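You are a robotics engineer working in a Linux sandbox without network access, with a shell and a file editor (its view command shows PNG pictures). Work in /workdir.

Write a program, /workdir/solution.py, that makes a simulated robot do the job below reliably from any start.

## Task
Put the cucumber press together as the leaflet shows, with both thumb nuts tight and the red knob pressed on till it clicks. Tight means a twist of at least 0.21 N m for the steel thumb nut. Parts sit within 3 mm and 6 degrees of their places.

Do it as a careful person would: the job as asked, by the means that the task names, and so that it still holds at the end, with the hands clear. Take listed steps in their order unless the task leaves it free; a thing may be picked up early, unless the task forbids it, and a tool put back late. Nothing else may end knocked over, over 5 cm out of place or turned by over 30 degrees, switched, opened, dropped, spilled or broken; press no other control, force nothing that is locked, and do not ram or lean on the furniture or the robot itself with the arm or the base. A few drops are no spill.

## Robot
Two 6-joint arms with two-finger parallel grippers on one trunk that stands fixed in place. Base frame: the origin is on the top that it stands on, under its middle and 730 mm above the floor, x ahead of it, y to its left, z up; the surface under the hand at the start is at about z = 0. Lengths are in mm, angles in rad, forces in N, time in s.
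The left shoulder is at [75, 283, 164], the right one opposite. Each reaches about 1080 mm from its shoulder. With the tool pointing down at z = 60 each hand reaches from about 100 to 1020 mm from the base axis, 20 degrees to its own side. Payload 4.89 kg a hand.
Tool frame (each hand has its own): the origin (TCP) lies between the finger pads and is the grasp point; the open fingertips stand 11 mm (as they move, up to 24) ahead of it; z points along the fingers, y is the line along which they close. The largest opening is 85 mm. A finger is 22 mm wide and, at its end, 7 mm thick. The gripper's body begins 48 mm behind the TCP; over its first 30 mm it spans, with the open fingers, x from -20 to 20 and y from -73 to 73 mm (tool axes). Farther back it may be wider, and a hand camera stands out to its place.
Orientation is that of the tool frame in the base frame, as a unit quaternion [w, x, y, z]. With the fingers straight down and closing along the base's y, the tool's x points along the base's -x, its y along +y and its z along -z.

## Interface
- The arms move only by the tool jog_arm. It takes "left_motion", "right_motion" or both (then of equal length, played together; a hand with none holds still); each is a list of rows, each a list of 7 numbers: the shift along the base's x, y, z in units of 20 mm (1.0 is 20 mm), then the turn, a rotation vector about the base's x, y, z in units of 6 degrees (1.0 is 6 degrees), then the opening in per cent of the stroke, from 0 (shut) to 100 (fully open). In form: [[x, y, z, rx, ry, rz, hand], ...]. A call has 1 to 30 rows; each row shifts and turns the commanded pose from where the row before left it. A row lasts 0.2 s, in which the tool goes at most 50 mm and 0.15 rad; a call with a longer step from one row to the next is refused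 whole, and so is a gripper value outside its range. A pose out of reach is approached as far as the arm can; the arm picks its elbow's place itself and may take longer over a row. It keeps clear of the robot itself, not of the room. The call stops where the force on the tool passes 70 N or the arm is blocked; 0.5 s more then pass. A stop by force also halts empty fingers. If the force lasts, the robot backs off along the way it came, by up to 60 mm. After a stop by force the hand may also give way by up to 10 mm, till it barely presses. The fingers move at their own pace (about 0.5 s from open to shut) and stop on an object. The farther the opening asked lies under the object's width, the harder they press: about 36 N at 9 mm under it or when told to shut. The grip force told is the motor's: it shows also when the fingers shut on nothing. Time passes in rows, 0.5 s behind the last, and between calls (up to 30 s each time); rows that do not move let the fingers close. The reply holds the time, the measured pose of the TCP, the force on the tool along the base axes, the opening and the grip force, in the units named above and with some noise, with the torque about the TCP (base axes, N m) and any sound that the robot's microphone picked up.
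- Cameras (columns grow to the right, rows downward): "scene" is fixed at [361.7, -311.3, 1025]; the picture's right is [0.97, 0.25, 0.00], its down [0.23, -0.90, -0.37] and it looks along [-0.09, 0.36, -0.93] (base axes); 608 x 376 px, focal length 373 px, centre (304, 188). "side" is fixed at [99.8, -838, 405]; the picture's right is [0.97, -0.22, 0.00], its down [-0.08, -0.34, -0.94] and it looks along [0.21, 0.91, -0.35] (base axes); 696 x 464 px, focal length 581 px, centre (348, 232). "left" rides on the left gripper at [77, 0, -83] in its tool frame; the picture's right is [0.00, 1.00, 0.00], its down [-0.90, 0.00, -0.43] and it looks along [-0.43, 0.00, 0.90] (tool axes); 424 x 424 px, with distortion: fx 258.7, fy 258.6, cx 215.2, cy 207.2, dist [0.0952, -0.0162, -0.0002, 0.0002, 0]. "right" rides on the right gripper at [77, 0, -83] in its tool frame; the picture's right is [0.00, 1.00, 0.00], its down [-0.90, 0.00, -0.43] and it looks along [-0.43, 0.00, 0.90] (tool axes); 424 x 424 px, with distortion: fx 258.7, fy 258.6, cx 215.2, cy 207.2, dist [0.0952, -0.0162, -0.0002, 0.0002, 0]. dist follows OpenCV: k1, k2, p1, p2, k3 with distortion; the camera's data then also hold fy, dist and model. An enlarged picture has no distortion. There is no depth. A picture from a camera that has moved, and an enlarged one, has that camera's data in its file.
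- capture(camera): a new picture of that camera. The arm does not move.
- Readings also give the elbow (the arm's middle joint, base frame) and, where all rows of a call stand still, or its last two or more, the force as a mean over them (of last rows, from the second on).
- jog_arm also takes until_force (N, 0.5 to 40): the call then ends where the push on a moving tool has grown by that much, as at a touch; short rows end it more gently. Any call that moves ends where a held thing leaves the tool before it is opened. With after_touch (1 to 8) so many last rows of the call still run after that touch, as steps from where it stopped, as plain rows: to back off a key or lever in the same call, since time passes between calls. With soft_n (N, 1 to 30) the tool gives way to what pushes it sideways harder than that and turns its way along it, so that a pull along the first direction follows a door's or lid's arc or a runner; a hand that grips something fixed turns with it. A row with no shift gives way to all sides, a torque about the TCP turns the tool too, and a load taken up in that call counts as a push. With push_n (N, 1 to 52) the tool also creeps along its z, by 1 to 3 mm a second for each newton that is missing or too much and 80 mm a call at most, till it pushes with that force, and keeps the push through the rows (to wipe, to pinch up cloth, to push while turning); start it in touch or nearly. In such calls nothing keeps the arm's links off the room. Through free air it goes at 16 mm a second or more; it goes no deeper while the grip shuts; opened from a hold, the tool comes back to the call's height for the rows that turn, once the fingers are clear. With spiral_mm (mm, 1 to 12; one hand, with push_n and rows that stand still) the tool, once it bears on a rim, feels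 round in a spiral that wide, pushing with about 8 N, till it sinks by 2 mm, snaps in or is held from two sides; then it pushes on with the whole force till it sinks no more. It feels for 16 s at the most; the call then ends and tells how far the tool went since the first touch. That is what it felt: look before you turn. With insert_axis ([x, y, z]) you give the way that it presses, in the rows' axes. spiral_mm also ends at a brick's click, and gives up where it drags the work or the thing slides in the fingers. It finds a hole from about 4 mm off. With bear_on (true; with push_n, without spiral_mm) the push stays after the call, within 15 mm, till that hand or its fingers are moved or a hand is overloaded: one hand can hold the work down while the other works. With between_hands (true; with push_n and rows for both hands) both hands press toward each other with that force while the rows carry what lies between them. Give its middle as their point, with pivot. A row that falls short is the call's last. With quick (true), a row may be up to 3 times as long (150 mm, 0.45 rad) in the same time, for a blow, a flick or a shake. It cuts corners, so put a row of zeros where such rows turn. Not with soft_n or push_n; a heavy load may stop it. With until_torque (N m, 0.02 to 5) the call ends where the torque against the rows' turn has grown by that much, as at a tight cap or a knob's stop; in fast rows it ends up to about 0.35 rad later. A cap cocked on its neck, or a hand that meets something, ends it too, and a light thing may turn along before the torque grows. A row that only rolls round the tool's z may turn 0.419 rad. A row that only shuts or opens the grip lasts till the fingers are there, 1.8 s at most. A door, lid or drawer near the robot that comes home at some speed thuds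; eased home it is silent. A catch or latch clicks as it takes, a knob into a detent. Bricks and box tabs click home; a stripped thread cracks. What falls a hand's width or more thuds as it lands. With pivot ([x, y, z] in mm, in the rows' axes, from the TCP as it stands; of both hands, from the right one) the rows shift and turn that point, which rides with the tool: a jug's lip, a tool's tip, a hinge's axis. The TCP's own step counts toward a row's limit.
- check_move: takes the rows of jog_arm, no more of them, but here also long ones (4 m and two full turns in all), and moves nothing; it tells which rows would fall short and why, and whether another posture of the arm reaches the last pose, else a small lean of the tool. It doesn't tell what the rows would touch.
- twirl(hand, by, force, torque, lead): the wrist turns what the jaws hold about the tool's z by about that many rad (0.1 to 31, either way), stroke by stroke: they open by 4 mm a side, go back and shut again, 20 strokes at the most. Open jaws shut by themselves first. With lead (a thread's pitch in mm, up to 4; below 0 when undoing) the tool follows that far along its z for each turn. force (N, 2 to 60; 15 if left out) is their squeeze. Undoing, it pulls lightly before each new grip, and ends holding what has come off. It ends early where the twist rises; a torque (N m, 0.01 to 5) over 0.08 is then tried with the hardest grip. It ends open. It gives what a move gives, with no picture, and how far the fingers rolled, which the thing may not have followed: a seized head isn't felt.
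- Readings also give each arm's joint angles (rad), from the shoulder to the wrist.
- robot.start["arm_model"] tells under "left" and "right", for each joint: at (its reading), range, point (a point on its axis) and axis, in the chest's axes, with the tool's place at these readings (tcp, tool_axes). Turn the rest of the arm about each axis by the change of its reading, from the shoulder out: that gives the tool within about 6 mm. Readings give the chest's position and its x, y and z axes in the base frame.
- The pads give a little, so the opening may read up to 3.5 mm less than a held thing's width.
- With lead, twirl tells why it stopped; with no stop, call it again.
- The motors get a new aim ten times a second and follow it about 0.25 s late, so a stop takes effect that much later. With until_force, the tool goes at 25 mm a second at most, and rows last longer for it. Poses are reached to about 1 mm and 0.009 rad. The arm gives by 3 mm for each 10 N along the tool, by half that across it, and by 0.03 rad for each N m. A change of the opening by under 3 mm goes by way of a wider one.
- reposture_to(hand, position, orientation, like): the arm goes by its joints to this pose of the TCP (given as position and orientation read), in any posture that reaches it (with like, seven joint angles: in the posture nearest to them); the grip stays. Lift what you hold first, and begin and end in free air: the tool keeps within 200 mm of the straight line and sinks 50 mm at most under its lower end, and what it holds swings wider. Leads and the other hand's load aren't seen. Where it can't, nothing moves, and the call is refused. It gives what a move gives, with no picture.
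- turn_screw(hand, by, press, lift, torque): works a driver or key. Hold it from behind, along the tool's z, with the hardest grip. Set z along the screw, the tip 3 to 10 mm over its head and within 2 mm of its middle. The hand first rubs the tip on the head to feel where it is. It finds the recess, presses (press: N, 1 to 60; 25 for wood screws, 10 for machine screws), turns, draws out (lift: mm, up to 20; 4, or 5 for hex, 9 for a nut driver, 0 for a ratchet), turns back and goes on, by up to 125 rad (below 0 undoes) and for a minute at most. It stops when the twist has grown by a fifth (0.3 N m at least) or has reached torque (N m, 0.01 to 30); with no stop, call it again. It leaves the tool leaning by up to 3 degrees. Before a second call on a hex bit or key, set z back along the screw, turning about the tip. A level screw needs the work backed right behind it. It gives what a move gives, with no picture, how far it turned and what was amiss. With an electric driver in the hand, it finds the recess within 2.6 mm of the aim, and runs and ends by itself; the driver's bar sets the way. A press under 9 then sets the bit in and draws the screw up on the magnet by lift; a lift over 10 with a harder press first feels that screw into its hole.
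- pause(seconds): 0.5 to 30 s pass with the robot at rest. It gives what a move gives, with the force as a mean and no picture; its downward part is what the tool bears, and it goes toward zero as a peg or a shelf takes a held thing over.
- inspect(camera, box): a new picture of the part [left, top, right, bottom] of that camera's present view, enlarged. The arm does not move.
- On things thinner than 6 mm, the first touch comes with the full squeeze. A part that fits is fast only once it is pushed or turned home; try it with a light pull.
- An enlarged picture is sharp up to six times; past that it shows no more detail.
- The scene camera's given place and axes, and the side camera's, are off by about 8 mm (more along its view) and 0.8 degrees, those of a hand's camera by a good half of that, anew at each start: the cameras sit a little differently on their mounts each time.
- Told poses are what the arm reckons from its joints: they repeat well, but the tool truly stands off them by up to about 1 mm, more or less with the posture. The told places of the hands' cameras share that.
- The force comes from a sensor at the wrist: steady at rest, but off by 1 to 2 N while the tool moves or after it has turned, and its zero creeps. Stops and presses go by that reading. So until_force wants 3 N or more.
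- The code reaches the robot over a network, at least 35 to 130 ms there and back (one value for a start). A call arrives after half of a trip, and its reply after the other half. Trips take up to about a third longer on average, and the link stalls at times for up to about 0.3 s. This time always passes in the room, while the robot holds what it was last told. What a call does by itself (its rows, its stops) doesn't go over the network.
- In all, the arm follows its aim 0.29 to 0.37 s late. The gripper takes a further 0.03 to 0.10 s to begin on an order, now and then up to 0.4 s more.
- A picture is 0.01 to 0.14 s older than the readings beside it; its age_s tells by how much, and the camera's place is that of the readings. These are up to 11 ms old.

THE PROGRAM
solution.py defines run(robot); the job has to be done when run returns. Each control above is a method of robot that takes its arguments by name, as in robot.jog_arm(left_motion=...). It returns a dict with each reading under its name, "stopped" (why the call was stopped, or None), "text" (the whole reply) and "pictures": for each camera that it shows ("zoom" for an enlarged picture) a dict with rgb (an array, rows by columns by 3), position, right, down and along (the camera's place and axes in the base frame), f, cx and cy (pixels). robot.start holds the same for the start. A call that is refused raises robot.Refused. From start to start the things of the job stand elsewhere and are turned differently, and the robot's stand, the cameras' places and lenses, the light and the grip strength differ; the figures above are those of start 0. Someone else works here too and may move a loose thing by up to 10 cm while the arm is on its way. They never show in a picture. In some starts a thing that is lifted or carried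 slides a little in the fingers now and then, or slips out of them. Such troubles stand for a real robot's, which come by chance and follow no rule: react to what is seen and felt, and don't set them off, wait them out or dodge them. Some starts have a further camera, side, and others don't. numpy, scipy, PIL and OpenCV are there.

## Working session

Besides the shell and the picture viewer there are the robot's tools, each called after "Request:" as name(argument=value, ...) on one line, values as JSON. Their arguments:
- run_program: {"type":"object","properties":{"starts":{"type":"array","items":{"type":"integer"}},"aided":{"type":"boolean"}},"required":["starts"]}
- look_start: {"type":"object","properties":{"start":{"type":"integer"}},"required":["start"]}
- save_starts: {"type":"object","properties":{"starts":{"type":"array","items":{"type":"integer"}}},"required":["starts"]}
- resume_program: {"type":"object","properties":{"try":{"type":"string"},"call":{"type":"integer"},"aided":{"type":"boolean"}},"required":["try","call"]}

Start 0 reads:
time: 0.0
left_position: [597.5, 343.2, 285.0]
left_orientation: [0.0, 0.0, 1.0, 0.0]
left_contact_force: [0.0, 0.0, 0.0]
left_moment: [0.0, 0.0, 0.0]
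left_width: 85.1
left_grasp_force: 0.0
left_joint angles: [-0.106, 0.093, 0.0, 1.634, 1.726, 1.571, -0.108]
left_elbow: [98.8, 417.1, 586.9]
right_position: [569.9, -213.5, 322.9]
right_orientation: [0.0, 0.001, 1.0, -0.001]
right_contact_force: [0.0, 0.0, 0.0]
right_moment: [0.0, 0.0, 0.0]
right_width: 85.1
right_grasp_force: 0.2
right_joint angles: [0.14, 0.099, 0.0, 1.527, 1.627, 1.573, 0.141]
right_elbow: [101.1, -406.9, 586.9]
chest position: [0.1, 0.1, 164.1]
chest axes: [[1.0, 0.0, 0.0], [0.0, 1.0, 0.0], [0.0, 0.0, 1.0]]
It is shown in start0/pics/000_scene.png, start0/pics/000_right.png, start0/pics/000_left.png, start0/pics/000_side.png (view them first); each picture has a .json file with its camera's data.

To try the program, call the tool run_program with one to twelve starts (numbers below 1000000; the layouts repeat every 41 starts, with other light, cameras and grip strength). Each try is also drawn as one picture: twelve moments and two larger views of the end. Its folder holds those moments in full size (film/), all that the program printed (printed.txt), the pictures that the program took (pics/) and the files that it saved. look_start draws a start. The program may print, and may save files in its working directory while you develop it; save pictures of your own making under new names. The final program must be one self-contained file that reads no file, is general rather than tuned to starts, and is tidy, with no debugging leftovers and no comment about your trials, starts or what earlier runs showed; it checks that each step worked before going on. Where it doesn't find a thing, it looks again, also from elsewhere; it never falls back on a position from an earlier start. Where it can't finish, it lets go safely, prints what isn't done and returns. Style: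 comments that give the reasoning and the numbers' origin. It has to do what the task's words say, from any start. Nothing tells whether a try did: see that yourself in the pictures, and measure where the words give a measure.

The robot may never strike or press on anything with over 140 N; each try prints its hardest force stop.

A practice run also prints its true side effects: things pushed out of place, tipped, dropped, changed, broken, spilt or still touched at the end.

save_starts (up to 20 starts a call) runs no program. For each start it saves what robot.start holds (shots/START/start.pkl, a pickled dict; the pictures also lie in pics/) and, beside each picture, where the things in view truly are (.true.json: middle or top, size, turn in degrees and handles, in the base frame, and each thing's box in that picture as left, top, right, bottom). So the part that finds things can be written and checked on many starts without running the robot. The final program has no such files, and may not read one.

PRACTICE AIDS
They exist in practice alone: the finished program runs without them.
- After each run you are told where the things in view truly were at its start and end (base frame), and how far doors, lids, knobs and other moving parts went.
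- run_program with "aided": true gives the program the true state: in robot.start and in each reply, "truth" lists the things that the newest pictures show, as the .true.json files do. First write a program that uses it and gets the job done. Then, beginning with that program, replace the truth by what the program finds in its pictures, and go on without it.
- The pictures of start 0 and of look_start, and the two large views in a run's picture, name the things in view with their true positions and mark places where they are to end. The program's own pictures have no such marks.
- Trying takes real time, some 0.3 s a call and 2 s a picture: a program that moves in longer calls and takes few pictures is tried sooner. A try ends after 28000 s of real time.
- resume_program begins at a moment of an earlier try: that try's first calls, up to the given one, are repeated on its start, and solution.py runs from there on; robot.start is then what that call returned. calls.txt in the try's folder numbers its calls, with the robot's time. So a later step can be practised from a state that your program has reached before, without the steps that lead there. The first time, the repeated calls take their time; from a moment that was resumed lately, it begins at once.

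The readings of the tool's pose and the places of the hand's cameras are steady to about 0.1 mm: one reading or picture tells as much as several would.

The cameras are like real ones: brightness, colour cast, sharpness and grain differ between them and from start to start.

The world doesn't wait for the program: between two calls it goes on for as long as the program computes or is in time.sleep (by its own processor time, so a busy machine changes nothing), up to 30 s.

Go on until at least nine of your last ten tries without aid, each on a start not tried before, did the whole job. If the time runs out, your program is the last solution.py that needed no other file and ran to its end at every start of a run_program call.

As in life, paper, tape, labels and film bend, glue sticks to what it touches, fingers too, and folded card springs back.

```bash
cd /workdir; ls -laR . | head -50; cat start0/pics/*.json; nproc; free -g
```

```text
.:
total 16
drwxr-xr-x  4 agent agent 4096 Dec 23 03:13 .
drwxr-xr-x 22 root  root  4096 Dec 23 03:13 ..
drwxr-xr-x  2 agent agent 4096 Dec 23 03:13 pics
drwxr-xr-x  3 agent agent 4096 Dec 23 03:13 start0

./pics:
total 8
drwxr-xr-x 2 agent agent 4096 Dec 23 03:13 .
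drwxr-xr-x 4 agent agent 4096 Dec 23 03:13 ..

./start0:
total 12
drwxr-xr-x 3 agent agent 4096 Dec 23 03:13 .
drwxr-xr-x 4 agent agent 4096 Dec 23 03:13 ..
drwxr-xr-x 2 agent agent 4096 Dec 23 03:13 pics

./start0/pics:
total 1184
drwxr-xr-x 2 agent agent   4096 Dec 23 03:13 .
drwxr-xr-x 3 agent agent   4096 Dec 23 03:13 ..
-rw-r--r-- 1 agent agent    271 Jan  1  1970 000_left.json
-rw-r--r-- 1 agent agent 218906 Jan  1  1970 000_left.png
-rw-r--r-- 1 agent agent    274 Jan  1  1970 000_right.json
-rw-r--r-- 1 agent agent 212287 Jan  1  1970 000_right.png
-rw-r--r-- 1 agent agent    196 Jan  1  1970 000_scene.json
-rw-r--r-- 1 agent agent 331339 Jan  1  1970 000_scene.png
-rw-r--r-- 1 agent agent    195 Jan  1  1970 000_side.json
-rw-r--r-- 1 agent agent 421107 Jan  1  1970 000_side.png
{"position": [521.5, 343.3, 368.0], "right": [0.0014, 1.0, 0.0003], "down": [0.9031, -0.0015, 0.4295], "along": [0.4295, -0.0004, -0.9031], "f": 258.7, "cx": 215.2, "cy": 207.2, "fy": 258.6, "dist": [0.0952, -0.0162, -0.0002, 0.0002, 0], "model": "radial", "age_s": 0.04}{"position": [493.3, -213.3, 406.0], "right": [0.0026, 1.0, -0.0014], "down": [0.9034, -0.0018, 0.4289], "along": [0.4289, -0.0024, -0.9033], "f": 258.7, "cx": 215.2, "cy": 207.2, "fy": 258.6, "dist": [0.0952, -0.0162, -0.0002, 0.0002, 0], "model": "radial", "age_s": 0.015}{"position": [361.7, -311.3, 1025.0], "right": [0.9693, 0.2461, 0.0], "down": [0.2289, -0.9018, -0.3666], "along": [-0.0902, 0.3553, -0.9304], "f": 373.0, "cx": 304.0, "cy": 188.0, "age_s": 0.085}{"position": [99.8, -838.0, 405.0], "right": [0.9747, -0.2237, 0.0], "down": [-0.0785, -0.3422, -0.9363], "along": [0.2095, 0.9126, -0.3511], "f": 581.3, "cx": 348.0, "cy": 232.0, "age_s": 0.068}2
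               total        used        free      shared  buff/cache   available
Mem:               3           0           3           0           0           3
Swap:              0           0           0
```

View /workdir/start0/pics/000_scene.png

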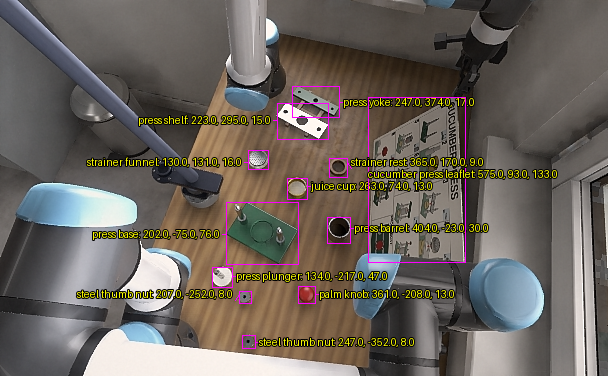

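View /workdir/start0/pics/000_right.png

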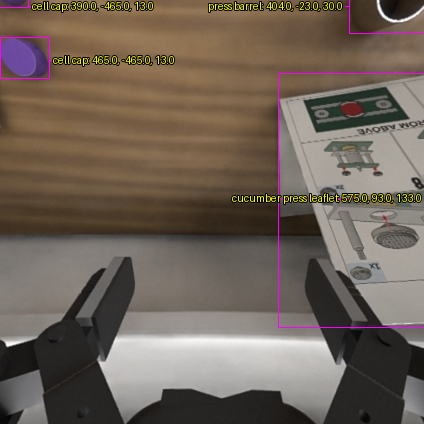

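View /workdir/start0/pics/000_left.png

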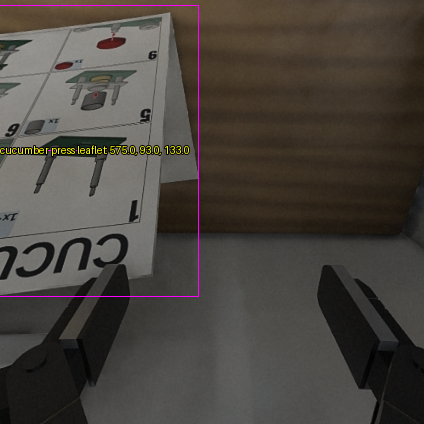

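View /workdir/start0/pics/000_side.png

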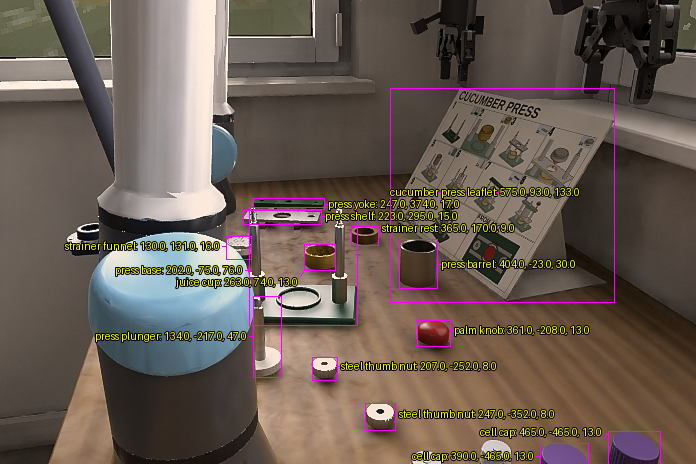

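Request:
save_starts(starts=[0,1,2,3,4,5,6,7,8,9,10,11,12,13,14,15,16,17,18,19])

```text
shots/0: start.pkl, pics/000_scene.true.json, pics/000_right.true.json, pics/000_left.true.json, pics/000_side.true.json
shots/1: start.pkl, pics/000_scene.true.json, pics/000_right.true.json, pics/000_left.true.json, pics/000_side.true.json
shots/2: start.pkl, pics/000_scene.true.json, pics/000_right.true.json, pics/000_left.true.json, pics/000_side.true.json
shots/3: start.pkl, pics/000_scene.true.json, pics/000_right.true.json, pics/000_left.true.json, pics/000_side.true.json
shots/4: start.pkl, pics/000_scene.true.json, pics/000_right.true.json, pics/000_left.true.json, pics/000_side.true.json
shots/5: start.pkl, pics/000_scene.true.json, pics/000_right.true.json, pics/000_left.true.json, pics/000_side.true.json
shots/6: start.pkl, pics/000_scene.true.json, pics/000_right.true.json, pics/000_left.true.json, pics/000_side.true.json
shots/7: start.pkl, pics/000_scene.true.json, pics/000_right.true.json, pics/000_left.true.json, pics/000_side.true.json
shots/8: start.pkl, pics/000_scene.true.json, pics/000_right.true.json, pics/000_left.true.json, pics/000_side.true.json
shots/9: start.pkl, pics/000_scene.true.json, pics/000_right.true.json, pics/000_left.true.json, pics/000_side.true.json
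shots/10: start.pkl, pics/000_scene.true.json, pics/000_right.true.json, pics/000_left.true.json, pics/000_side.true.json
shots/11: start.pkl, pics/000_scene.true.json, pics/000_right.true.json, pics/000_left.true.json, pics/000_side.true.json
shots/12: start.pkl, pics/000_scene.true.json, pics/000_right.true.json, pics/000_left.true.json, pics/000_side.true.json
shots/13: start.pkl, pics/000_scene.true.json, pics/000_right.true.json, pics/000_left.true.json, pics/000_side.true.json
shots/14: start.pkl, pics/000_scene.true.json, pics/000_right.true.json, pics/000_left.true.json, pics/000_side.true.json
shots/15: start.pkl, pics/000_scene.true.json, pics/000_right.true.json, pics/000_left.true.json, pics/000_side.true.json
shots/16: start.pkl, pics/000_scene.true.json, pics/000_right.true.json, pics/000_left.true.json, pics/000_side.true.json
shots/17: start.pkl, pics/000_scene.true.json, pics/000_right.true.json, pics/000_left.true.json, pics/000_side.true.json
shots/18: start.pkl, pics/000_scene.true.json, pics/000_right.true.json, pics/000_left.true.json, pics/000_side.true.json
shots/19: start.pkl, pics/000_scene.true.json, pics/000_right.true.json, pics/000_left.true.json, pics/000_side.true.json
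```

Request:
save_starts(starts=[20,21,22,23,24,25,26,27,28,29,30,31,32,33,34,35,36,37,38,39])

```text
shots/20: start.pkl, pics/000_scene.true.json, pics/000_right.true.json, pics/000_left.true.json, pics/000_side.true.json
shots/21: start.pkl, pics/000_scene.true.json, pics/000_right.true.json, pics/000_left.true.json, pics/000_side.true.json
shots/22: start.pkl, pics/000_scene.true.json, pics/000_right.true.json, pics/000_left.true.json, pics/000_side.true.json
shots/23: start.pkl, pics/000_scene.true.json, pics/000_right.true.json, pics/000_left.true.json, pics/000_side.true.json
shots/24: start.pkl, pics/000_scene.true.json, pics/000_right.true.json, pics/000_left.true.json, pics/000_side.true.json
shots/25: start.pkl, pics/000_scene.true.json, pics/000_right.true.json, pics/000_left.true.json, pics/000_side.true.json
shots/26: start.pkl, pics/000_scene.true.json, pics/000_right.true.json, pics/000_left.true.json, pics/000_side.true.json
shots/27: start.pkl, pics/000_scene.true.json, pics/000_right.true.json, pics/000_left.true.json, pics/000_side.true.json
shots/28: start.pkl, pics/000_scene.true.json, pics/000_right.true.json, pics/000_left.true.json, pics/000_side.true.json
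shots/29: start.pkl, pics/000_scene.true.json, pics/000_right.true.json, pics/000_left.true.json, pics/000_side.true.json
shots/30: start.pkl, pics/000_scene.true.json, pics/000_right.true.json, pics/000_left.true.json, pics/000_side.true.json
shots/31: start.pkl, pics/000_scene.true.json, pics/000_right.true.json, pics/000_left.true.json, pics/000_side.true.json
shots/32: start.pkl, pics/000_scene.true.json, pics/000_right.true.json, pics/000_left.true.json, pics/000_side.true.json
shots/33: start.pkl, pics/000_scene.true.json, pics/000_right.true.json, pics/000_left.true.json, pics/000_side.true.json
shots/34: start.pkl, pics/000_scene.true.json, pics/000_right.true.json, pics/000_left.true.json, pics/000_side.true.json
shots/35: start.pkl, pics/000_scene.true.json, pics/000_right.true.json, pics/000_left.true.json, pics/000_side.true.json
shots/36: start.pkl, pics/000_scene.true.json, pics/000_right.true.json, pics/000_left.true.json, pics/000_side.true.json
shots/37: start.pkl, pics/000_scene.true.json, pics/000_right.true.json, pics/000_left.true.json, pics/000_side.true.json
shots/38: start.pkl, pics/000_scene.true.json, pics/000_right.true.json, pics/000_left.true.json, pics/000_side.true.json
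shots/39: start.pkl, pics/000_scene.true.json, pics/000_right.true.json, pics/000_left.true.json, pics/000_side.true.json
```

```bash
cd /workdir; ls -R shots/0; cat shots/0/pics/000_scene.true.json; echo; cat shots/0/pics/000_side.true.json; python3 -c "
import pickle
d=pickle.load(open('shots/0/start.pkl','rb'))
for k,v in d.items():
    if k!='pictures': print(k,v)
for k,v in d['pictures'].items(): print(k,{a:(b if a!='rgb' else b.shape) for a,b in v.items()})
"; python3 -c "import cv2,scipy,numpy,sys;print(cv2.__version__,scipy.__version__,numpy.__version__,sys.version)"; pip list 2>/dev/null
```

```text
shots/0:
pics
start.pkl

shots/0/pics:
000_left.json
000_left.png
000_left.true.json
000_right.json
000_right.png
000_right.true.json
000_scene.json
000_scene.png
000_scene.true.json
000_side.json
000_side.png
000_side.true.json
{"time_s": 0.0, "things": [{"name": "press base", "centre": [202.0, -75.0, 76.0], "size": [170.0, 110.0, 153.0], "yaw": 165.0, "tilt": 0, "foot_top_z": [0.0, 153.0], "box": [226, 202, 298, 264]}, {"name": "juice cup", "centre": [263.0, 74.0, 13.0], "size": [56.0, 56.0, 26.0], "yaw": 47.0, "tilt": 0, "foot_top_z": [0.0, 26.0], "box": [287, 178, 307, 199]}, {"name": "press shelf", "centre": [223.0, 295.0, 15.0], "size": [152.0, 56.0, 6.0], "yaw": -17.0, "tilt": 0, "foot_top_z": [12.0, 18.0], "box": [277, 103, 328, 139]}, {"name": "strainer funnel", "centre": [130.0, 131.0, 16.0], "size": [58.0, 58.0, 32.0], "yaw": 12.0, "tilt": 0, "foot_top_z": [0.0, 32.0], "box": [248, 150, 268, 169]}, {"name": "press barrel", "centre": [404.0, -23.0, 30.0], "size": [58.0, 58.0, 60.0], "yaw": 4.0, "tilt": 0, "foot_top_z": [0.0, 60.0], "box": [327, 217, 350, 243]}, {"name": "press plunger", "centre": [134.0, -217.0, 47.0], "size": [51.0, 51.0, 94.0], "yaw": 87.0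, "tilt": 0, "foot_top_z": [0.0, 94.0], "box": [212, 267, 232, 287]}, {"name": "press yoke", "centre": [247.0, 374.0, 17.0], "size": [152.0, 34.0, 10.0], "yaw": -17.0, "tilt": 0, "foot_top_z": [12.0, 22.0], "box": [292, 86, 339, 117]}, {"name": "steel thumb nut", "centre": [207.0, -252.0, 8.0], "size": [30.0, 30.0, 16.0], "yaw": -32.0, "tilt": 0, "foot_top_z": [0.0, 16.0], "box": [239, 291, 251, 303]}, {"name": "steel thumb nut", "centre": [247.0, -352.0, 8.0], "size": [30.0, 30.0, 16.0], "yaw": 94.0, "tilt": 0, "foot_top_z": [0.0, 16.0], "box": [242, 335, 255, 348]}, {"name": "palm knob", "centre": [361.0, -208.0, 13.0], "size": [42.0, 42.0, 26.0], "yaw": 63.0, "tilt": 0, "foot_top_z": [0.0, 26.0], "box": [298, 286, 315, 303]}, {"name": "cucumber press leaflet", "centre": [575.0, 93.0, 133.0], "size": [420.0, 193.0, 265.0], "yaw": -83.0, "tilt": 0, "foot_top_z": [0.0, 265.0], "box": [368, 97, 465, 262]}, {"name": "strainer rest", "centre": [365.0, 170.0, 9.0], "size": [52.0, 52.0, 18.0], "yaw": -90.0, "tilt": 0, "foot_top_z": [0.0, 18.0], "box": [329, 158, 347, 177]}, {"name": "cell cap", "centre": [465.0, -465.0, 13.0], "size": [40.0, 40.0, 26.0], "yaw": -90.0, "tilt": 0, "foot_top_z": [0.0, 26.0]}, {"name": "cell cap", "centre": [390.0, -465.0, 13.0], "size": [40.0, 40.0, 26.0], "yaw": -90.0, "tilt": 0, "foot_top_z": [0.0, 26.0]}]}
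{"time_s": 0.0, "things": [{"name": "press base", "centre": [202.0, -75.0, 76.0], "size": [170.0, 110.0, 153.0], "yaw": 165.0, "tilt": 0, "foot_top_z": [0.0, 153.0], "box": [249, 207, 357, 325]}, {"name": "juice cup", "centre": [263.0, 74.0, 13.0], "size": [56.0, 56.0, 26.0], "yaw": 47.0, "tilt": 0, "foot_top_z": [0.0, 26.0], "box": [304, 244, 335, 270]}, {"name": "press shelf", "centre": [223.0, 295.0, 15.0], "size": [152.0, 56.0, 6.0], "yaw": -17.0, "tilt": 0, "foot_top_z": [12.0, 18.0], "box": [243, 210, 321, 224]}, {"name": "strainer funnel", "centre": [130.0, 131.0, 16.0], "size": [58.0, 58.0, 32.0], "yaw": 12.0, "tilt": 0, "foot_top_z": [0.0, 32.0], "box": [226, 236, 251, 259]}, {"name": "press barrel", "centre": [404.0, -23.0, 30.0], "size": [58.0, 58.0, 60.0], "yaw": 4.0, "tilt": 0, "foot_top_z": [0.0, 60.0], "box": [399, 239, 437, 288]}, {"name": "press plunger", "centre": [134.0, -217.0, 47.0], "size": [51.0, 51.0, 94.0], "yaw": 87.0, "tilt": 0, "foot_top_z": [0.0, 94.0], "box": [253, 296, 281, 377]}, {"name": "press yoke", "centre": [247.0, 374.0, 17.0], "size": [152.0, 34.0, 10.0], "yaw": -17.0, "tilt": 0, "foot_top_z": [12.0, 22.0], "box": [253, 198, 324, 209]}, {"name": "steel thumb nut", "centre": [207.0, -252.0, 8.0], "size": [30.0, 30.0, 16.0], "yaw": -32.0, "tilt": 0, "foot_top_z": [0.0, 16.0], "box": [312, 357, 337, 380]}, {"name": "steel thumb nut", "centre": [247.0, -352.0, 8.0], "size": [30.0, 30.0, 16.0], "yaw": 94.0, "tilt": 0, "foot_top_z": [0.0, 16.0], "box": [365, 403, 395, 430]}, {"name": "palm knob", "centre": [361.0, -208.0, 13.0], "size": [42.0, 42.0, 26.0], "yaw": 63.0, "tilt": 0, "foot_top_z": [0.0, 26.0], "box": [417, 320, 450, 346]}, {"name": "cucumber press leaflet", "centre": [575.0, 93.0, 133.0], "size": [420.0, 193.0, 265.0], "yaw":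 -83.0, "tilt": 0, "foot_top_z": [0.0, 265.0], "box": [390, 88, 614, 302]}, {"name": "strainer rest", "centre": [365.0, 170.0, 9.0], "size": [52.0, 52.0, 18.0], "yaw": -90.0, "tilt": 0, "foot_top_z": [0.0, 18.0], "box": [351, 226, 378, 245]}, {"name": "cell cap", "centre": [465.0, -465.0, 13.0], "size": [40.0, 40.0, 26.0], "yaw": -90.0, "tilt": 0, "foot_top_z": [0.0, 26.0], "box": [608, 431, 660, 464]}, {"name": "cell cap", "centre": [390.0, -465.0, 13.0], "size": [40.0, 40.0, 26.0], "yaw": -90.0, "tilt": 0, "foot_top_z": [0.0, 26.0], "box": [540, 443, 588, 464]}]}stopped None
text time: 0.0
left_position: [597.5, 343.2, 285.0]
left_orientation: [0.0, 0.0, 1.0, 0.0]
left_contact_force: [0.0, 0.0, 0.0]
left_moment: [0.0, 0.0, 0.0]
left_width: 85.1
left_grasp_force: 0.0
left_joint angles: [-0.106, 0.093, 0.0, 1.634, 1.726, 1.571, -0.108]
left_elbow: [98.8, 417.1, 586.9]
right_position: [569.9, -213.5, 322.9]
right_orientation: [0.0, 0.001, 1.0, -0.001]
right_contact_force: [0.0, 0.0, 0.0]
right_moment: [0.0, 0.0, 0.0]
right_width: 85.1
right_grasp_force: 0.2
right_joint angles: [0.14, 0.099, 0.0, 1.527, 1.627, 1.573, 0.141]
right_elbow: [101.1, -406.9, 586.9]
chest position: [0.1, 0.1, 164.1]
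chest axes: [[1.0, 0.0, 0.0], [0.0, 1.0, 0.0], [0.0, 0.0, 1.0]]
time 0.0
left_position [597.5, 343.2, 285.0]
left_orientation [0.0, 0.0, 1.0, 0.0]
left_contact_force [0.0, 0.0, 0.0]
left_moment [0.0, 0.0, 0.0]
left_width 85.1
left_grasp_force 0.0
left_joint angles [-0.106, 0.093, 0.0, 1.634, 1.726, 1.571, -0.108]
left_elbow [98.8, 417.1, 586.9]
right_position [569.9, -213.5, 322.9]
right_orientation [0.0, 0.001, 1.0, -0.001]
right_contact_force [0.0, 0.0, 0.0]
right_moment [0.0, 0.0, 0.0]
right_width 85.1
right_grasp_force 0.2
right_joint angles [0.14, 0.099, 0.0, 1.527, 1.627, 1.573, 0.141]
right_elbow [101.1, -406.9, 586.9]
chest position [0.1, 0.1, 164.1]
chest axes [[1.0, 0.0, 0.0], [0.0, 1.0, 0.0], [0.0, 0.0, 1.0]]
arm_model {'left': {'at': [-0.10716, 0.0918, 0.0, 1.63363, 1.72561, 1.57132, -0.10769], 'range': [[-2.96706, 2.96706], [-1.65806, 1.95477], [0.0, 0.0], [0.03491, 2.86234], [-1.15192, 4.76475], [-2.96706, 2.96706], [-3.05433, 3.05433]], 'point': [[60.0, 420.0, 0.0], [74.8, 282.8, 0.0], [74.8, 282.8, 0.0], [99.4, 417.2, 423.2], [484.5, 458.6, 362.9], [498.1, 332.4, 362.9], [597.6, 343.1, 262.9]], 'axis': [[0.0, 0.0, -1.0], [-0.107, 0.9943, 0.0], [0.0, 0.0, 0.0], [-0.107, 0.9943, 0.0], [0.107, -0.9943, 0.0], [0.9943, 0.107, 0.0003], [-0.0002, -0.0005, 1.0]], 'slides': [False, False, False, False, False, False, False], 'tcp': [597.6, 343.2, 120.9], 'tool_axes': [[-1.0, 0.0005, -0.0002], [0.0005, 1.0, 0.0005], [0.0002, 0.0005, -1.0]]}, 'right': {'at': [0.13945, 0.09948, 0.0, 1.52734, 1.62647, 1.57219, 0.14067], 'range': [[-2.96706, 2.96706], [-1.65806, 1.95477], [0.0, 0.0], [0.03491, 2.86234], [-1.15192, 4.76475], [-2.96706, 2.96706], [-3.05433, 3.05433]], 'point': [[60.0, -420.0, 0.0], [40.8, -283.3, 0.0], [40.8, -283.3, 0.0], [100.8, -407.2, 422.9], [488.4,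 -352.8, 401.0], [470.8, -227.1, 401.0], [569.8, -213.3, 301.0]], 'axis': [[0.0, 0.0, 1.0], [-0.1389, 0.9903, 0.0], [0.0, 0.0, 0.0], [-0.1389, 0.9903, 0.0], [0.1389, -0.9903, 0.0], [-0.9903, -0.1389, 0.0003], [-0.0001, -0.0015, -1.0]], 'slides': [False, False, False, False, False, False, False], 'tcp': [569.8, -213.5, 158.9], 'tool_axes': [[-1.0, 0.0013, 0.0001], [0.0013, 1.0, -0.0015], [-0.0001, -0.0015, -1.0]]}}
scene {'position': array([ 361.7, -311.3, 1025. ]), 'right': array([0.9693, 0.2461, 0.    ]), 'down': array([ 0.2289, -0.9018, -0.3666]), 'along': array([-0.0902,  0.3553, -0.9304]), 'f': 373.0, 'cx': 304.0, 'cy': 188.0, 'age_s': 0.085, 'rgb': (376, 608, 3)}
right {'position': array([ 493.3, -213.3,  406. ]), 'right': array([ 0.0026,  1.    , -0.0014]), 'down': array([ 0.9034, -0.0018,  0.4289]), 'along': array([ 0.4289, -0.0024, -0.9033]), 'f': 258.7, 'cx': 215.2, 'cy': 207.2, 'fy': 258.6, 'dist': array([ 0.0952, -0.0162, -0.0002,  0.0002,  0.    ]), 'model': 'radial', 'age_s': 0.015, 'rgb': (424, 424, 3)}
left {'position': array([521.5, 343.3, 368. ]), 'right': array([1.4e-03, 1.0e+00, 3.0e-04]), 'down': array([ 0.9031, -0.0015,  0.4295]), 'along': array([ 4.295e-01, -4.000e-04, -9.031e-01]), 'f': 258.7, 'cx': 215.2, 'cy': 207.2, 'fy': 258.6, 'dist': array([ 0.0952, -0.0162, -0.0002,  0.0002,  0.    ]), 'model': 'radial', 'age_s': 0.04, 'rgb': (424, 424, 3)}
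side {'position': array([  99.8, -838. ,  405. ]), 'right': array([ 0.9747, -0.2237,  0.    ]), 'down': array([-0.0785, -0.3422, -0.9363]), 'along': array([ 0.2095,  0.9126, -0.3511]), 'f': 581.3, 'cx': 348.0, 'cy': 232.0, 'age_s': 0.068, 'rgb': (464, 696, 3)}
4.12.0 1.16.1 2.3.5 3.13.15 (main, Aug  5 2026, 12:25:43) [GCC 15.3.0]
```

Request:
save_starts(starts=[40,41,42,43,82,83])

```text
shots/40: start.pkl, pics/000_scene.true.json, pics/000_right.true.json, pics/000_left.true.json, pics/000_side.true.json
shots/41: start.pkl, pics/000_scene.true.json, pics/000_right.true.json, pics/000_left.true.json, pics/000_side.true.json
shots/42: start.pkl, pics/000_scene.true.json, pics/000_right.true.json, pics/000_left.true.json, pics/000_side.true.json
shots/43: start.pkl, pics/000_scene.true.json, pics/000_right.true.json, pics/000_left.true.json, pics/000_side.true.json
shots/82: start.pkl, pics/000_scene.true.json, pics/000_right.true.json, pics/000_left.true.json, pics/000_side.true.json
shots/83: start.pkl, pics/000_scene.true.json, pics/000_right.true.json, pics/000_left.true.json, pics/000_side.true.json
```

```bash
cd /workdir; mkdir -p dev view; cat > dev/summ.py <<'E'
import pickle,json,glob,numpy as np,cv2,os
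for s in sorted(int(x) for x in os.listdir('shots')):
    d=pickle.load(open(f'shots/{s}/start.pkl','rb'))
    T={}
    for f in sorted(glob.glob(f'shots/{s}/pics/*.true.json')):
        for t in json.load(open(f))['things']:
            T[(t['name'],tuple(t['centre']))]=t
    print('==',s,list(d['pictures']),d['left_position'],d['right_position'],d['chest position'],d['pictures']['scene']['position'],d['pictures']['scene']['f'])
    print('; '.join(f"{t['name'].replace('press ','')} {int(t['centre'][0])},{int(t['centre'][1])},{int(t['centre'][2])} y{int(t['yaw'])}"+(f" T{t['tilt']}" if t['tilt'] else '') for k,t in sorted(T.items())))
E
python3 dev/summ.py
```

```text
== 0 ['scene', 'right', 'left', 'side'] [597.5, 343.2, 285.0] [569.9, -213.5, 322.9] [0.1, 0.1, 164.1] [ 361.7 -311.3 1025. ] 373.0
cell cap 390,-465,13 y-90; cell cap 465,-465,13 y-90; cucumber leaflet 575,93,133 y-83; juice cup 263,74,13 y47; palm knob 361,-208,13 y63; barrel 404,-23,30 y4; base 202,-75,76 y165; plunger 134,-217,47 y87; shelf 223,295,15 y-17; yoke 247,374,17 y-17; steel thumb nut 207,-252,8 y-32; steel thumb nut 247,-352,8 y94; strainer funnel 130,131,16 y12; strainer rest 365,170,9 y-90
== 1 ['scene', 'right', 'left', 'side'] [529.5, 185.8, 314.5] [611.0, -283.6, 254.8] [-0.2, 0.0, 163.9] [  27.1  156.5 1012.6] 328.2
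cell cap 390,-465,13 y-90; cell cap 465,-465,13 y-90; cucumber leaflet 610,13,133 y-91; gear cover 380,-555,17 y-180; juice cup 438,26,13 y-25; palm knob 213,-271,13 y-78; barrel 440,-149,30 y-50; base 284,-21,76 y174; plunger 389,-374,47 y175; shelf 196,169,15 y-12; yoke 213,250,17 y-12; round cell 320,-465,25 y-90; steel thumb nut 131,-126,8 y-119; steel thumb nut 317,-210,8 y-73; strainer funnel 406,261,16 y93; strainer rest 365,170,9 y-90
== 2 ['scene', 'right', 'left', 'side'] [623.4, 345.3, 277.0] [511.1, -230.3, 327.0] [-0.1, 0.1, 164.0] [  22.5  -18.1 1014. ] 469.2
bar rest 359,265,6 y-15; cell cap 390,-515,13 y-90; cell cap 465,-515,13 y-90; cucumber leaflet 608,-21,133 y-89; juice cup 288,113,13 y-80; palm knob 248,-284,13 y-43; barrel 345,-195,30 y-8; base 371,-49,76 y-151; plunger 500,-339,47 y-177; shelf 349,229,15 y-15; yoke 370,309,17 y-15; steel thumb nut 184,-147,8 y-153; steel thumb nut 466,-187,8 y-40; strainer funnel 189,60,16 y59; strainer rest 365,120,9 y-90
== 3 ['scene', 'right', 'left', 'side'] [572.4, 356.2, 319.4] [541.4, -147.5, 293.5] [-0.1, 0.1, 164.1] [ 289.4   95.5 1091.1] 410.3
bar rest 387,306,6 y-17; cell cap 390,-465,13 y-90; cell cap 465,-465,13 y-90; cucumber leaflet 605,-26,133 y-87; juice cup 81,157,13 y-33; palm knob 482,-304,13 y56; barrel 407,-146,30 y136; base 252,1,76 y68; plunger 136,-182,47 y71; shelf 376,270,15 y-17; yoke 401,349,17 y-17; steel thumb nut 332,-345,8 y-119; steel thumb nut 423,-60,8 y128; strainer funnel 416,72,16 y-96; strainer rest 365,170,9 y-90
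== 4 ['scene', 'right', 'left', 'side'] [559.4, -50.6, 316.9] [589.4, -545.6, 273.1] [0.1, 0.0, 164.0] [ 283.2   84.8 1118.2] 327.4
cell cap 390,-565,13 y-90; cell cap 465,-565,13 y-90; cover rest 380,-655,6 y0; cucumber leaflet 568,21,133 y-105; gear cover 380,-655,17 y-180; juice cup 125,119,13 y139; palm knob 223,-301,13 y179; barrel 272,-481,30 y117; base 271,-161,76 y9; plunger 426,-279,47 y24; shelf 324,151,15 y0; yoke 324,234,17 y0; round cell 320,-565,25 y-90; steel thumb nut 337,-38,8 y-52; steel thumb nut 397,-400,8 y-157; strainer funnel 197,-37,16 y-147
== 5 ['scene', 'right', 'left', 'side'] [486.4, 280.1, 339.0] [541.5, -145.7, 322.6] [0.1, 0.1, 164.1] [  37.7  -30.2 1027.5] 452.9
bar rest 253,302,6 y-15; cell cap 465,-465,13 y-90; cucumber leaflet 598,25,133 y-89; juice cup 134,70,13 y-132; palm knob 267,58,13 y-170; barrel 359,-189,30 y105; base 424,12,76 y87; plunger 181,-207,47 y-88; shelf 243,266,15 y-15; yoke 265,346,17 y-15; steel thumb nut 250,-215,8 y-27; steel thumb nut 461,-266,8 y-57; strainer funnel 305,-41,16 y-104; strainer rest 365,170,9 y-90
== 6 ['scene', 'right', 'left', 'side'] [589.4, 289.1, 330.4] [616.6, -218.3, 316.0] [-0.0, 0.1, 164.0] [ 396.2 -133.6 1117.3] 403.1Traceback (most recent call last):
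  File "/workdir/dev/summ.py", line 9, in <module>
    print('; '.join(f"{t['name'].replace('press ','')} {int(t['centre'][0])},{int(t['centre'][1])},{int(t['centre'][2])} y{int(t['yaw'])}"+(f" T{t['tilt']}" if t['tilt'] else '') for k,t in sorted(T.items())))
          ~~~~~~~~~^^^^^^^^^^^^^^^^^^^^^^^^^^^^^^^^^^^^^^^^^^^^^^^^^^^^^^^^^^^^^^^^^^^^^^^^^^^^^^^^^^^^^^^^^^^^^^^^^^^^^^^^^^^^^^^^^^^^^^^^^^^^^^^^^^^^^^^^^^^^^^^^^^^^^^^^^^^^^^^^^^^^^^^^^^^^^^^^^^^^^^^^^^^^^
  File "/workdir/dev/summ.py", line 9, in <genexpr>
    print('; '.join(f"{t['name'].replace('press ','')} {int(t['centre'][0])},{int(t['centre'][1])},{int(t['centre'][2])} y{int(t['yaw'])}"+(f" T{t['tilt']}" if t['tilt'] else '') for k,t in sorted(T.items())))
                                                                                                                               ~^^^^^^^
KeyError: 'yaw'
```

```bash
cd /workdir; cat > dev/summ.py <<'E'
import pickle,json,glob,numpy as np,cv2,os,collections
A=collections.defaultdict(list)
for s in sorted(int(x) for x in os.listdir('shots')):
    d=pickle.load(open(f'shots/{s}/start.pkl','rb'))
    T={}
    for f in sorted(glob.glob(f'shots/{s}/pics/*.true.json')):
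        for t in json.load(open(f))['things']:
            T[(t['name'],tuple(t['centre']))]=t
    for t in T.values(): A[t['name']].append((s,t))
    A['L'].append((s,{'centre':d['left_position']}));A['R'].append((s,{'centre':d['right_position']}))
    A['scene'].append((s,{'centre':list(d['pictures']['scene']['position'])}))
    if 'side' in d['pictures']: A['side'].append((s,{'centre':list(d['pictures']['side']['position'])}))
for k,v in A.items():
    c=np.array([t['centre'] for s,t in v])
    print(k,len(v),c.min(0),c.max(0),set(tuple(t.get('size',())) for s,t in v) if len(set(tuple(t.get('size',())) for s,t in v))<4 else 'many', [min(t.get('yaw',0) for s,t in v),max(t.get('yaw',0) for s,t in v)])
    for s,t in v:
        if 'name' in t and 'yaw' not in t: print('   ',s,t);break
E
python3 dev/summ.py
cat > dev/mont.py <<'E'
import pickle,numpy as np,cv2,sys
def mont(ims,cols):
    h=max(i.shape[0] for i in ims);w=max(i.shape[1] for i in ims)
    rows=(len(ims)+cols-1)//cols
    M=np.zeros((rows*h,cols*w,3),np.uint8)
    for k,i in enumerate(ims): M[k//cols*h:k//cols*h+i.shape[0],k%cols*w:k%cols*w+i.shape[1]]=i
    return M
if __name__=='__main__':
    for a in range(0,41,12):
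        ims=[]
        for s in range(a,min(a+12,44)):
            d=pickle.load(open(f'shots/{s}/start.pkl','rb'))
            i=d['pictures']['scene']['rgb'][:,:,::-1].copy();cv2.putText(i,str(s),(5,25),0,0.8,(0,255,255),2);ims.append(i)
        cv2.imwrite(f'view/sc{a}.png',mont(ims,3))
E
python3 dev/mont.py
```

```text
press base 46 [ 138. -184.   76.] [424.  74.  76.] {(170.0, 110.0, 153.0)} [-178.0, 178.0]
juice cup 46 [  61. -153.   13.] [466. 422.  13.] {(56.0, 56.0, 26.0)} [-132.0, 179.0]
press shelf 46 [135. 149.  15.] [413. 437.  15.] {(152.0, 56.0, 6.0)} [-32.0, 31.0]
strainer funnel 46 [  78. -266.   16.] [459. 462.  18.] {(58.0, 58.0, 32.0)} [-162.0, 179.0]
press barrel 46 [  73. -481.   30.] [461. 193.  30.] {(58.0, 58.0, 60.0)} [-178.0, 171.0]
press plunger 46 [  -2. -457.   47.] [500. 135.  47.] {(51.0, 51.0, 94.0)} [-179.0, 175.0]
press yoke 46 [157. 229.  17.] [442. 520.  17.] {(152.0, 34.0, 10.0)} [-32.0, 31.0]
steel thumb nut 92 [ 113. -502.    8.] [480.  77.   8.] {(30.0, 30.0, 16.0)} [-178.0, 177.0]
palm knob 46 [ 131. -467.   13.] [555. 247.  13.] {(42.0, 42.0, 26.0)} [-174.0, 179.0]
cucumber press leaflet 46 [ 500. -161.  133.] [623. 155. 133.] {(420.0, 193.0, 265.0)} [-105.0, -83.0]
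strainer rest 41 [178.  51.   9.] [421. 270.   9.] {(52.0, 52.0, 18.0)} [-124.0, -57.0]
cell cap 62 [ 290. -565.   13.] [ 465. -365.   13.] {(40.0, 40.0, 26.0)} [-90.0, -90.0]
L 46 [154.6 -50.6 253.1] [657.4 743.9 357.9] {()} [0, 0]
R 46 [ 387.9 -545.6  253. ] [625.6  76.1 359.8] {()} [0, 0]
scene 46 [-148.  -868.   831.8] [ 524.1  188.4 1331.9] {()} [0, 0]
side 46 [ -652.4 -1500.2   309.1] [ 705.1  -16.5 1537.6] {()} [0, 0]
round cell 19 [ 220. -565.   25.] [ 320. -465.   25.] {(26.0, 26.0, 50.0)} [-90.0, -90.0]
gear cover 4 [ 280. -655.   17.] [ 380. -555.   17.] {(344.0, 56.0, 9.0)} [-180.0, -180.0]
bar rest 34 [199. 189.   6.] [421. 475.   6.] {(82.0, 150.0, 12.0)} [-32.0, 31.0]
cover rest 1 [ 380. -655.    6.] [ 380. -655.    6.] {(172.0, 70.0, 12.0)} [0.0, 0.0]
second left window handle 1 [ 729. -415.  647.] [ 729. -415.  647.] {()} [0, 0]
    6 {'name': 'second left window handle', 'centre': [729.0, -415.0, 647.0], 'handles': [[721.0, -414.0, 608.0]], 'moves': 'turns', 'axis': [1.0, 0.0, 0.0], 'pivot': [763.0, -414.0, 688.0], 'now': 0.0, 'shut_open': [0.0, 90.0], 'box': [607, 16, 633, 79]}
window handle 1 [ -6. 729. 647.] [ -6. 729. 647.] {()} [0, 0]
    22 {'name': 'window handle', 'centre': [-6.0, 729.0, 647.0], 'handles': [[-6.0, 721.0, 608.0]], 'moves': 'turns', 'axis': [0.0, -1.0, 0.0], 'pivot': [-6.0, 763.0, 688.0], 'now': 0.0, 'shut_open': [0.0, 90.0], 'box': [192, 50, 204, 88]}
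```

View /workdir/view/sc0.png

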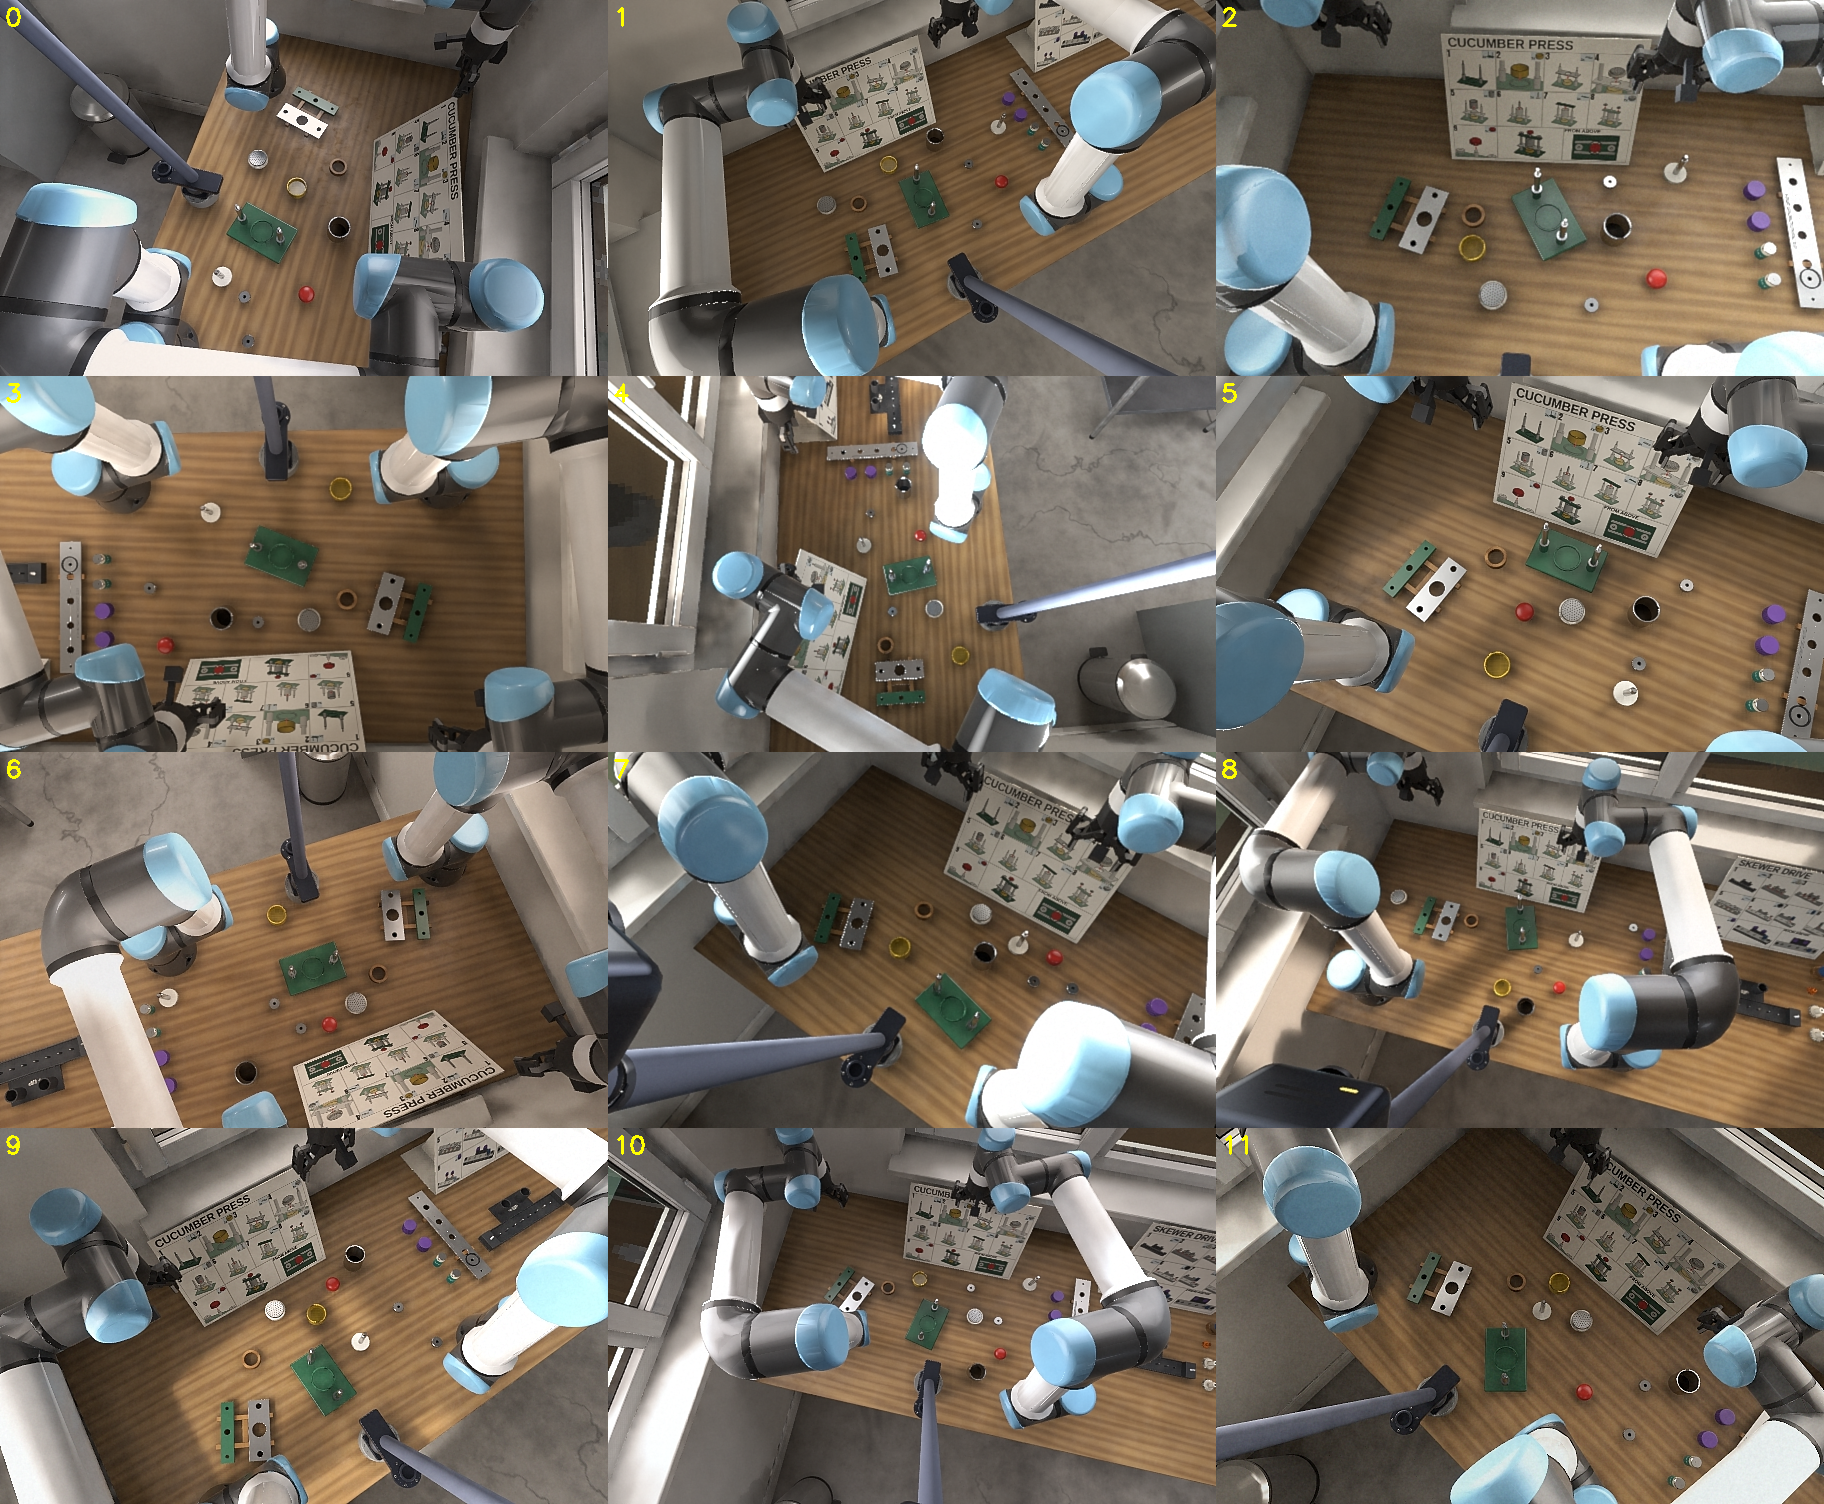

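```bash
cd /workdir; cat > solution.py <<'E'
import numpy as np
def run(robot):
    s=robot.start
    print(type(s['truth']), s['truth'] if not isinstance(s['truth'],dict) else list(s['truth']))
    for b in ([220,30,440,170],[222,45,330,130],[325,45,435,130],[225,115,330,168],[320,115,425,168]):
        robot.inspect(camera='scene',box=b)
E
cat shots/2/pics/000_side.true.json | python3 -c "
import json,sys
for t in json.load(sys.stdin)['things']: print(t['name'],t.get('box'))"
```

```text
press base [282, 192, 415, 335]
juice cup [258, 240, 292, 268]
press shelf [254, 216, 339, 231]
strainer funnel [197, 258, 236, 285]
press barrel [338, 307, 386, 374]
press plunger [510, 337, 559, 425]
press yoke [260, 200, 339, 211]
steel thumb nut [215, 341, 240, 363]
steel thumb nut [437, 326, 461, 346]
palm knob [280, 393, 319, 429]
cucumber press leaflet [386, 80, 639, 355]
bar rest [273, 211, 321, 239]
cell cap None
strainer rest [304, 238, 335, 260]
cell cap None
```

Request:
run_program(starts=[2], aided=true)

```text
start 2: the program ran to its end; ended at 1 s after 5 calls; force stops 0; side effects: none; picture: runs/004_start2/film.png
truly, at the start (base frame, mm): press base middle [371.0, -49.0, 76.0], turned -151.0 degrees; juice cup middle [288.0, 113.0, 13.0], turned -80.0 degrees; press shelf middle [349.0, 229.0, 15.0], turned -15.0 degrees; strainer funnel middle [189.0, 60.0, 16.0], turned 59.0 degrees; press barrel middle [345.0, -195.0, 30.0], turned -8.0 degrees; press plunger middle [500.0, -339.0, 47.0], turned -177.0 degrees; press yoke middle [370.0, 309.0, 17.0], turned -15.0 degrees; steel thumb nut middle [184.0, -147.0, 8.0], turned -153.0 degrees; steel thumb nut middle [466.0, -187.0, 8.0], turned -40.0 degrees; palm knob middle [248.0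, -284.0, 13.0], turned -43.0 degrees; cucumber press leaflet middle [608.0, -21.0, 133.0], turned -89.0 degrees; bar rest middle [359.0, 265.0, 6.0], turned -15.0 degrees; cell cap middle [465.0, -515.0, 13.0], turned -90.0 degrees; strainer rest middle [365.0, 120.0, 9.0], turned -90.0 degrees; cell cap middle [390.0, -515.0, 13.0], turned -90.0 degrees
truly, at the end (base frame, mm): press base middle [371.0, -49.0, 76.0], turned -151.0 degrees; juice cup middle [288.0, 113.0, 13.0], turned -80.0 degrees; press shelf middle [349.0, 229.0, 15.0], turned -15.0 degrees; strainer funnel middle [189.0, 60.0, 16.0], turned 59.0 degrees; press barrel middle [345.0, -195.0, 30.0], turned -8.0 degrees; press plunger middle [500.0, -339.0, 47.0], turned -177.0 degrees; press yoke middle [370.0, 309.0, 17.0], turned -15.0 degrees; steel thumb nut middle [184.0, -147.0, 8.0], turned -153.0 degrees; steel thumb nut middle [466.0, -187.0, 8.0], turned -40.0 degrees; palm knob middle [248.0, -284.0, 13.0], turned -43.0 degrees; cucumber press leaflet middle [608.0, -21.0, 133.0], turned -89.0 degrees; bar rest middle [359.0, 265.0, 6.0], turned -15.0 degrees; cell cap middle [465.0, -515.0, 13.0], turned -90.0 degrees; strainer rest middle [365.0, 120.0, 9.0], turned -90.0 degrees; cell cap middle [390.0, -515.0, 13.0], turned -90.0 degrees
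<class 'list'> [{'name': 'press base', 'centre': [371.0, -49.0, 76.0], 'size': [170.0, 110.0, 153.0], 'yaw': -151.0, 'tilt': 0, 'foot_top_z': [0.0, 153.0]}, {'name': 'juice cup', 'centre': [288.0, 113.0, 13.0], 'size': [56.0, 56.0, 26.0], 'yaw': -80.0, 'tilt': 0, 'foot_top_z': [0.0, 26.0]}, {'name': 'press shelf', 'centre': [349.0, 229.0, 15.0], 'size': [152.0, 56.0, 6.0], 'yaw': -15.0, 'tilt': 0, 'foot_top_z': [12.0, 18.0]}, {'name': 'strainer funnel', 'centre': [189.0, 60.0, 16.0], 'size': [58.0, 58.0, 32.0], 'yaw': 59.0, 'tilt': 0, 'foot_top_z': [0.0, 32.0]}, {'name': 'press barrel', 'centre': [345.0, -195.0, 30.0], 'size': [58.0, 58.0, 60.0], 'yaw': -8.0, 'tilt': 0, 'foot_top_z': [0.0, 60.0]}, {'name': 'press plunger', 'centre': [500.0, -339.0, 47.0], 'size': [51.0, 51.0, 94.0], 'yaw': -177.0, 'tilt': 0, 'foot_top_z': [0.0, 94.0]}, {'name': 'press yoke', 'centre': [370.0, 309.0, 17.0], 'size': [152.0, 34.0, 10.0], 'yaw': -15.0, 'tilt': 0, 'foot_top_z': [12.0, 22.0]}, {'name': 'steel thumb nut', 'centre': [184.0, -147.0, 8.0], 'size': [30.0, 30.0, 16.0], 'yaw': -153.0, 'tilt': 0, 'foot_top_z': [0.0, 16.0]}, {'name': 'steel thumb nut', 'centre': [466.0, -187.0, 8.0], 'size': [30.0, 30.0, 16.0], 'yaw': -40.0, 'tilt': 0, 'foot_top_z': [0.0, 16.0]}, {'name': 'palm knob', 'centre': [248.0, -284.0, 13.0], 'size': [42.0, 42.0, 26.0], 'yaw': -43.0, 'tilt': 0, 'foot_top_z': [0.0, 26.0]}, {'name': 'cucumber press leaflet', 'centre': [608.0, -21.0, 133.0], 'size': [420.0, 193.0, 265.0], 'yaw': -89.0, 'tilt': 0, 'foot_top_z': [0.0, 265.0]}, {'name': 'bar rest', 'centre': [359.0, 265.0, 6.0], 'size': [82.0, 150.0, 12.0], 'yaw': -15.0, 'tilt': 0, 'foot_top_z': [0.0, 12.0]}, {'name': 'cell cap', 'centre': [465.0, -515.0, 13.0], 'size': [40.0, 40.0, 26.0], 'yaw': -90.0, 'tilt': 0, 'foot_top_z':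 [0.0, 26.0]}, {'name': 'strainer rest', 'centre': [365.0, 120.0, 9.0], 'size': [52.0, 52.0, 18.0], 'yaw': -90.0, 'tilt': 0, 'foot_top_z': [0.0, 18.0]}, {'name': 'cell cap', 'centre': [390.0, -515.0, 13.0], 'size': [40.0, 40.0, 26.0], 'yaw': -90.0, 'tilt': 0, 'foot_top_z': [0.0, 26.0]}]
```

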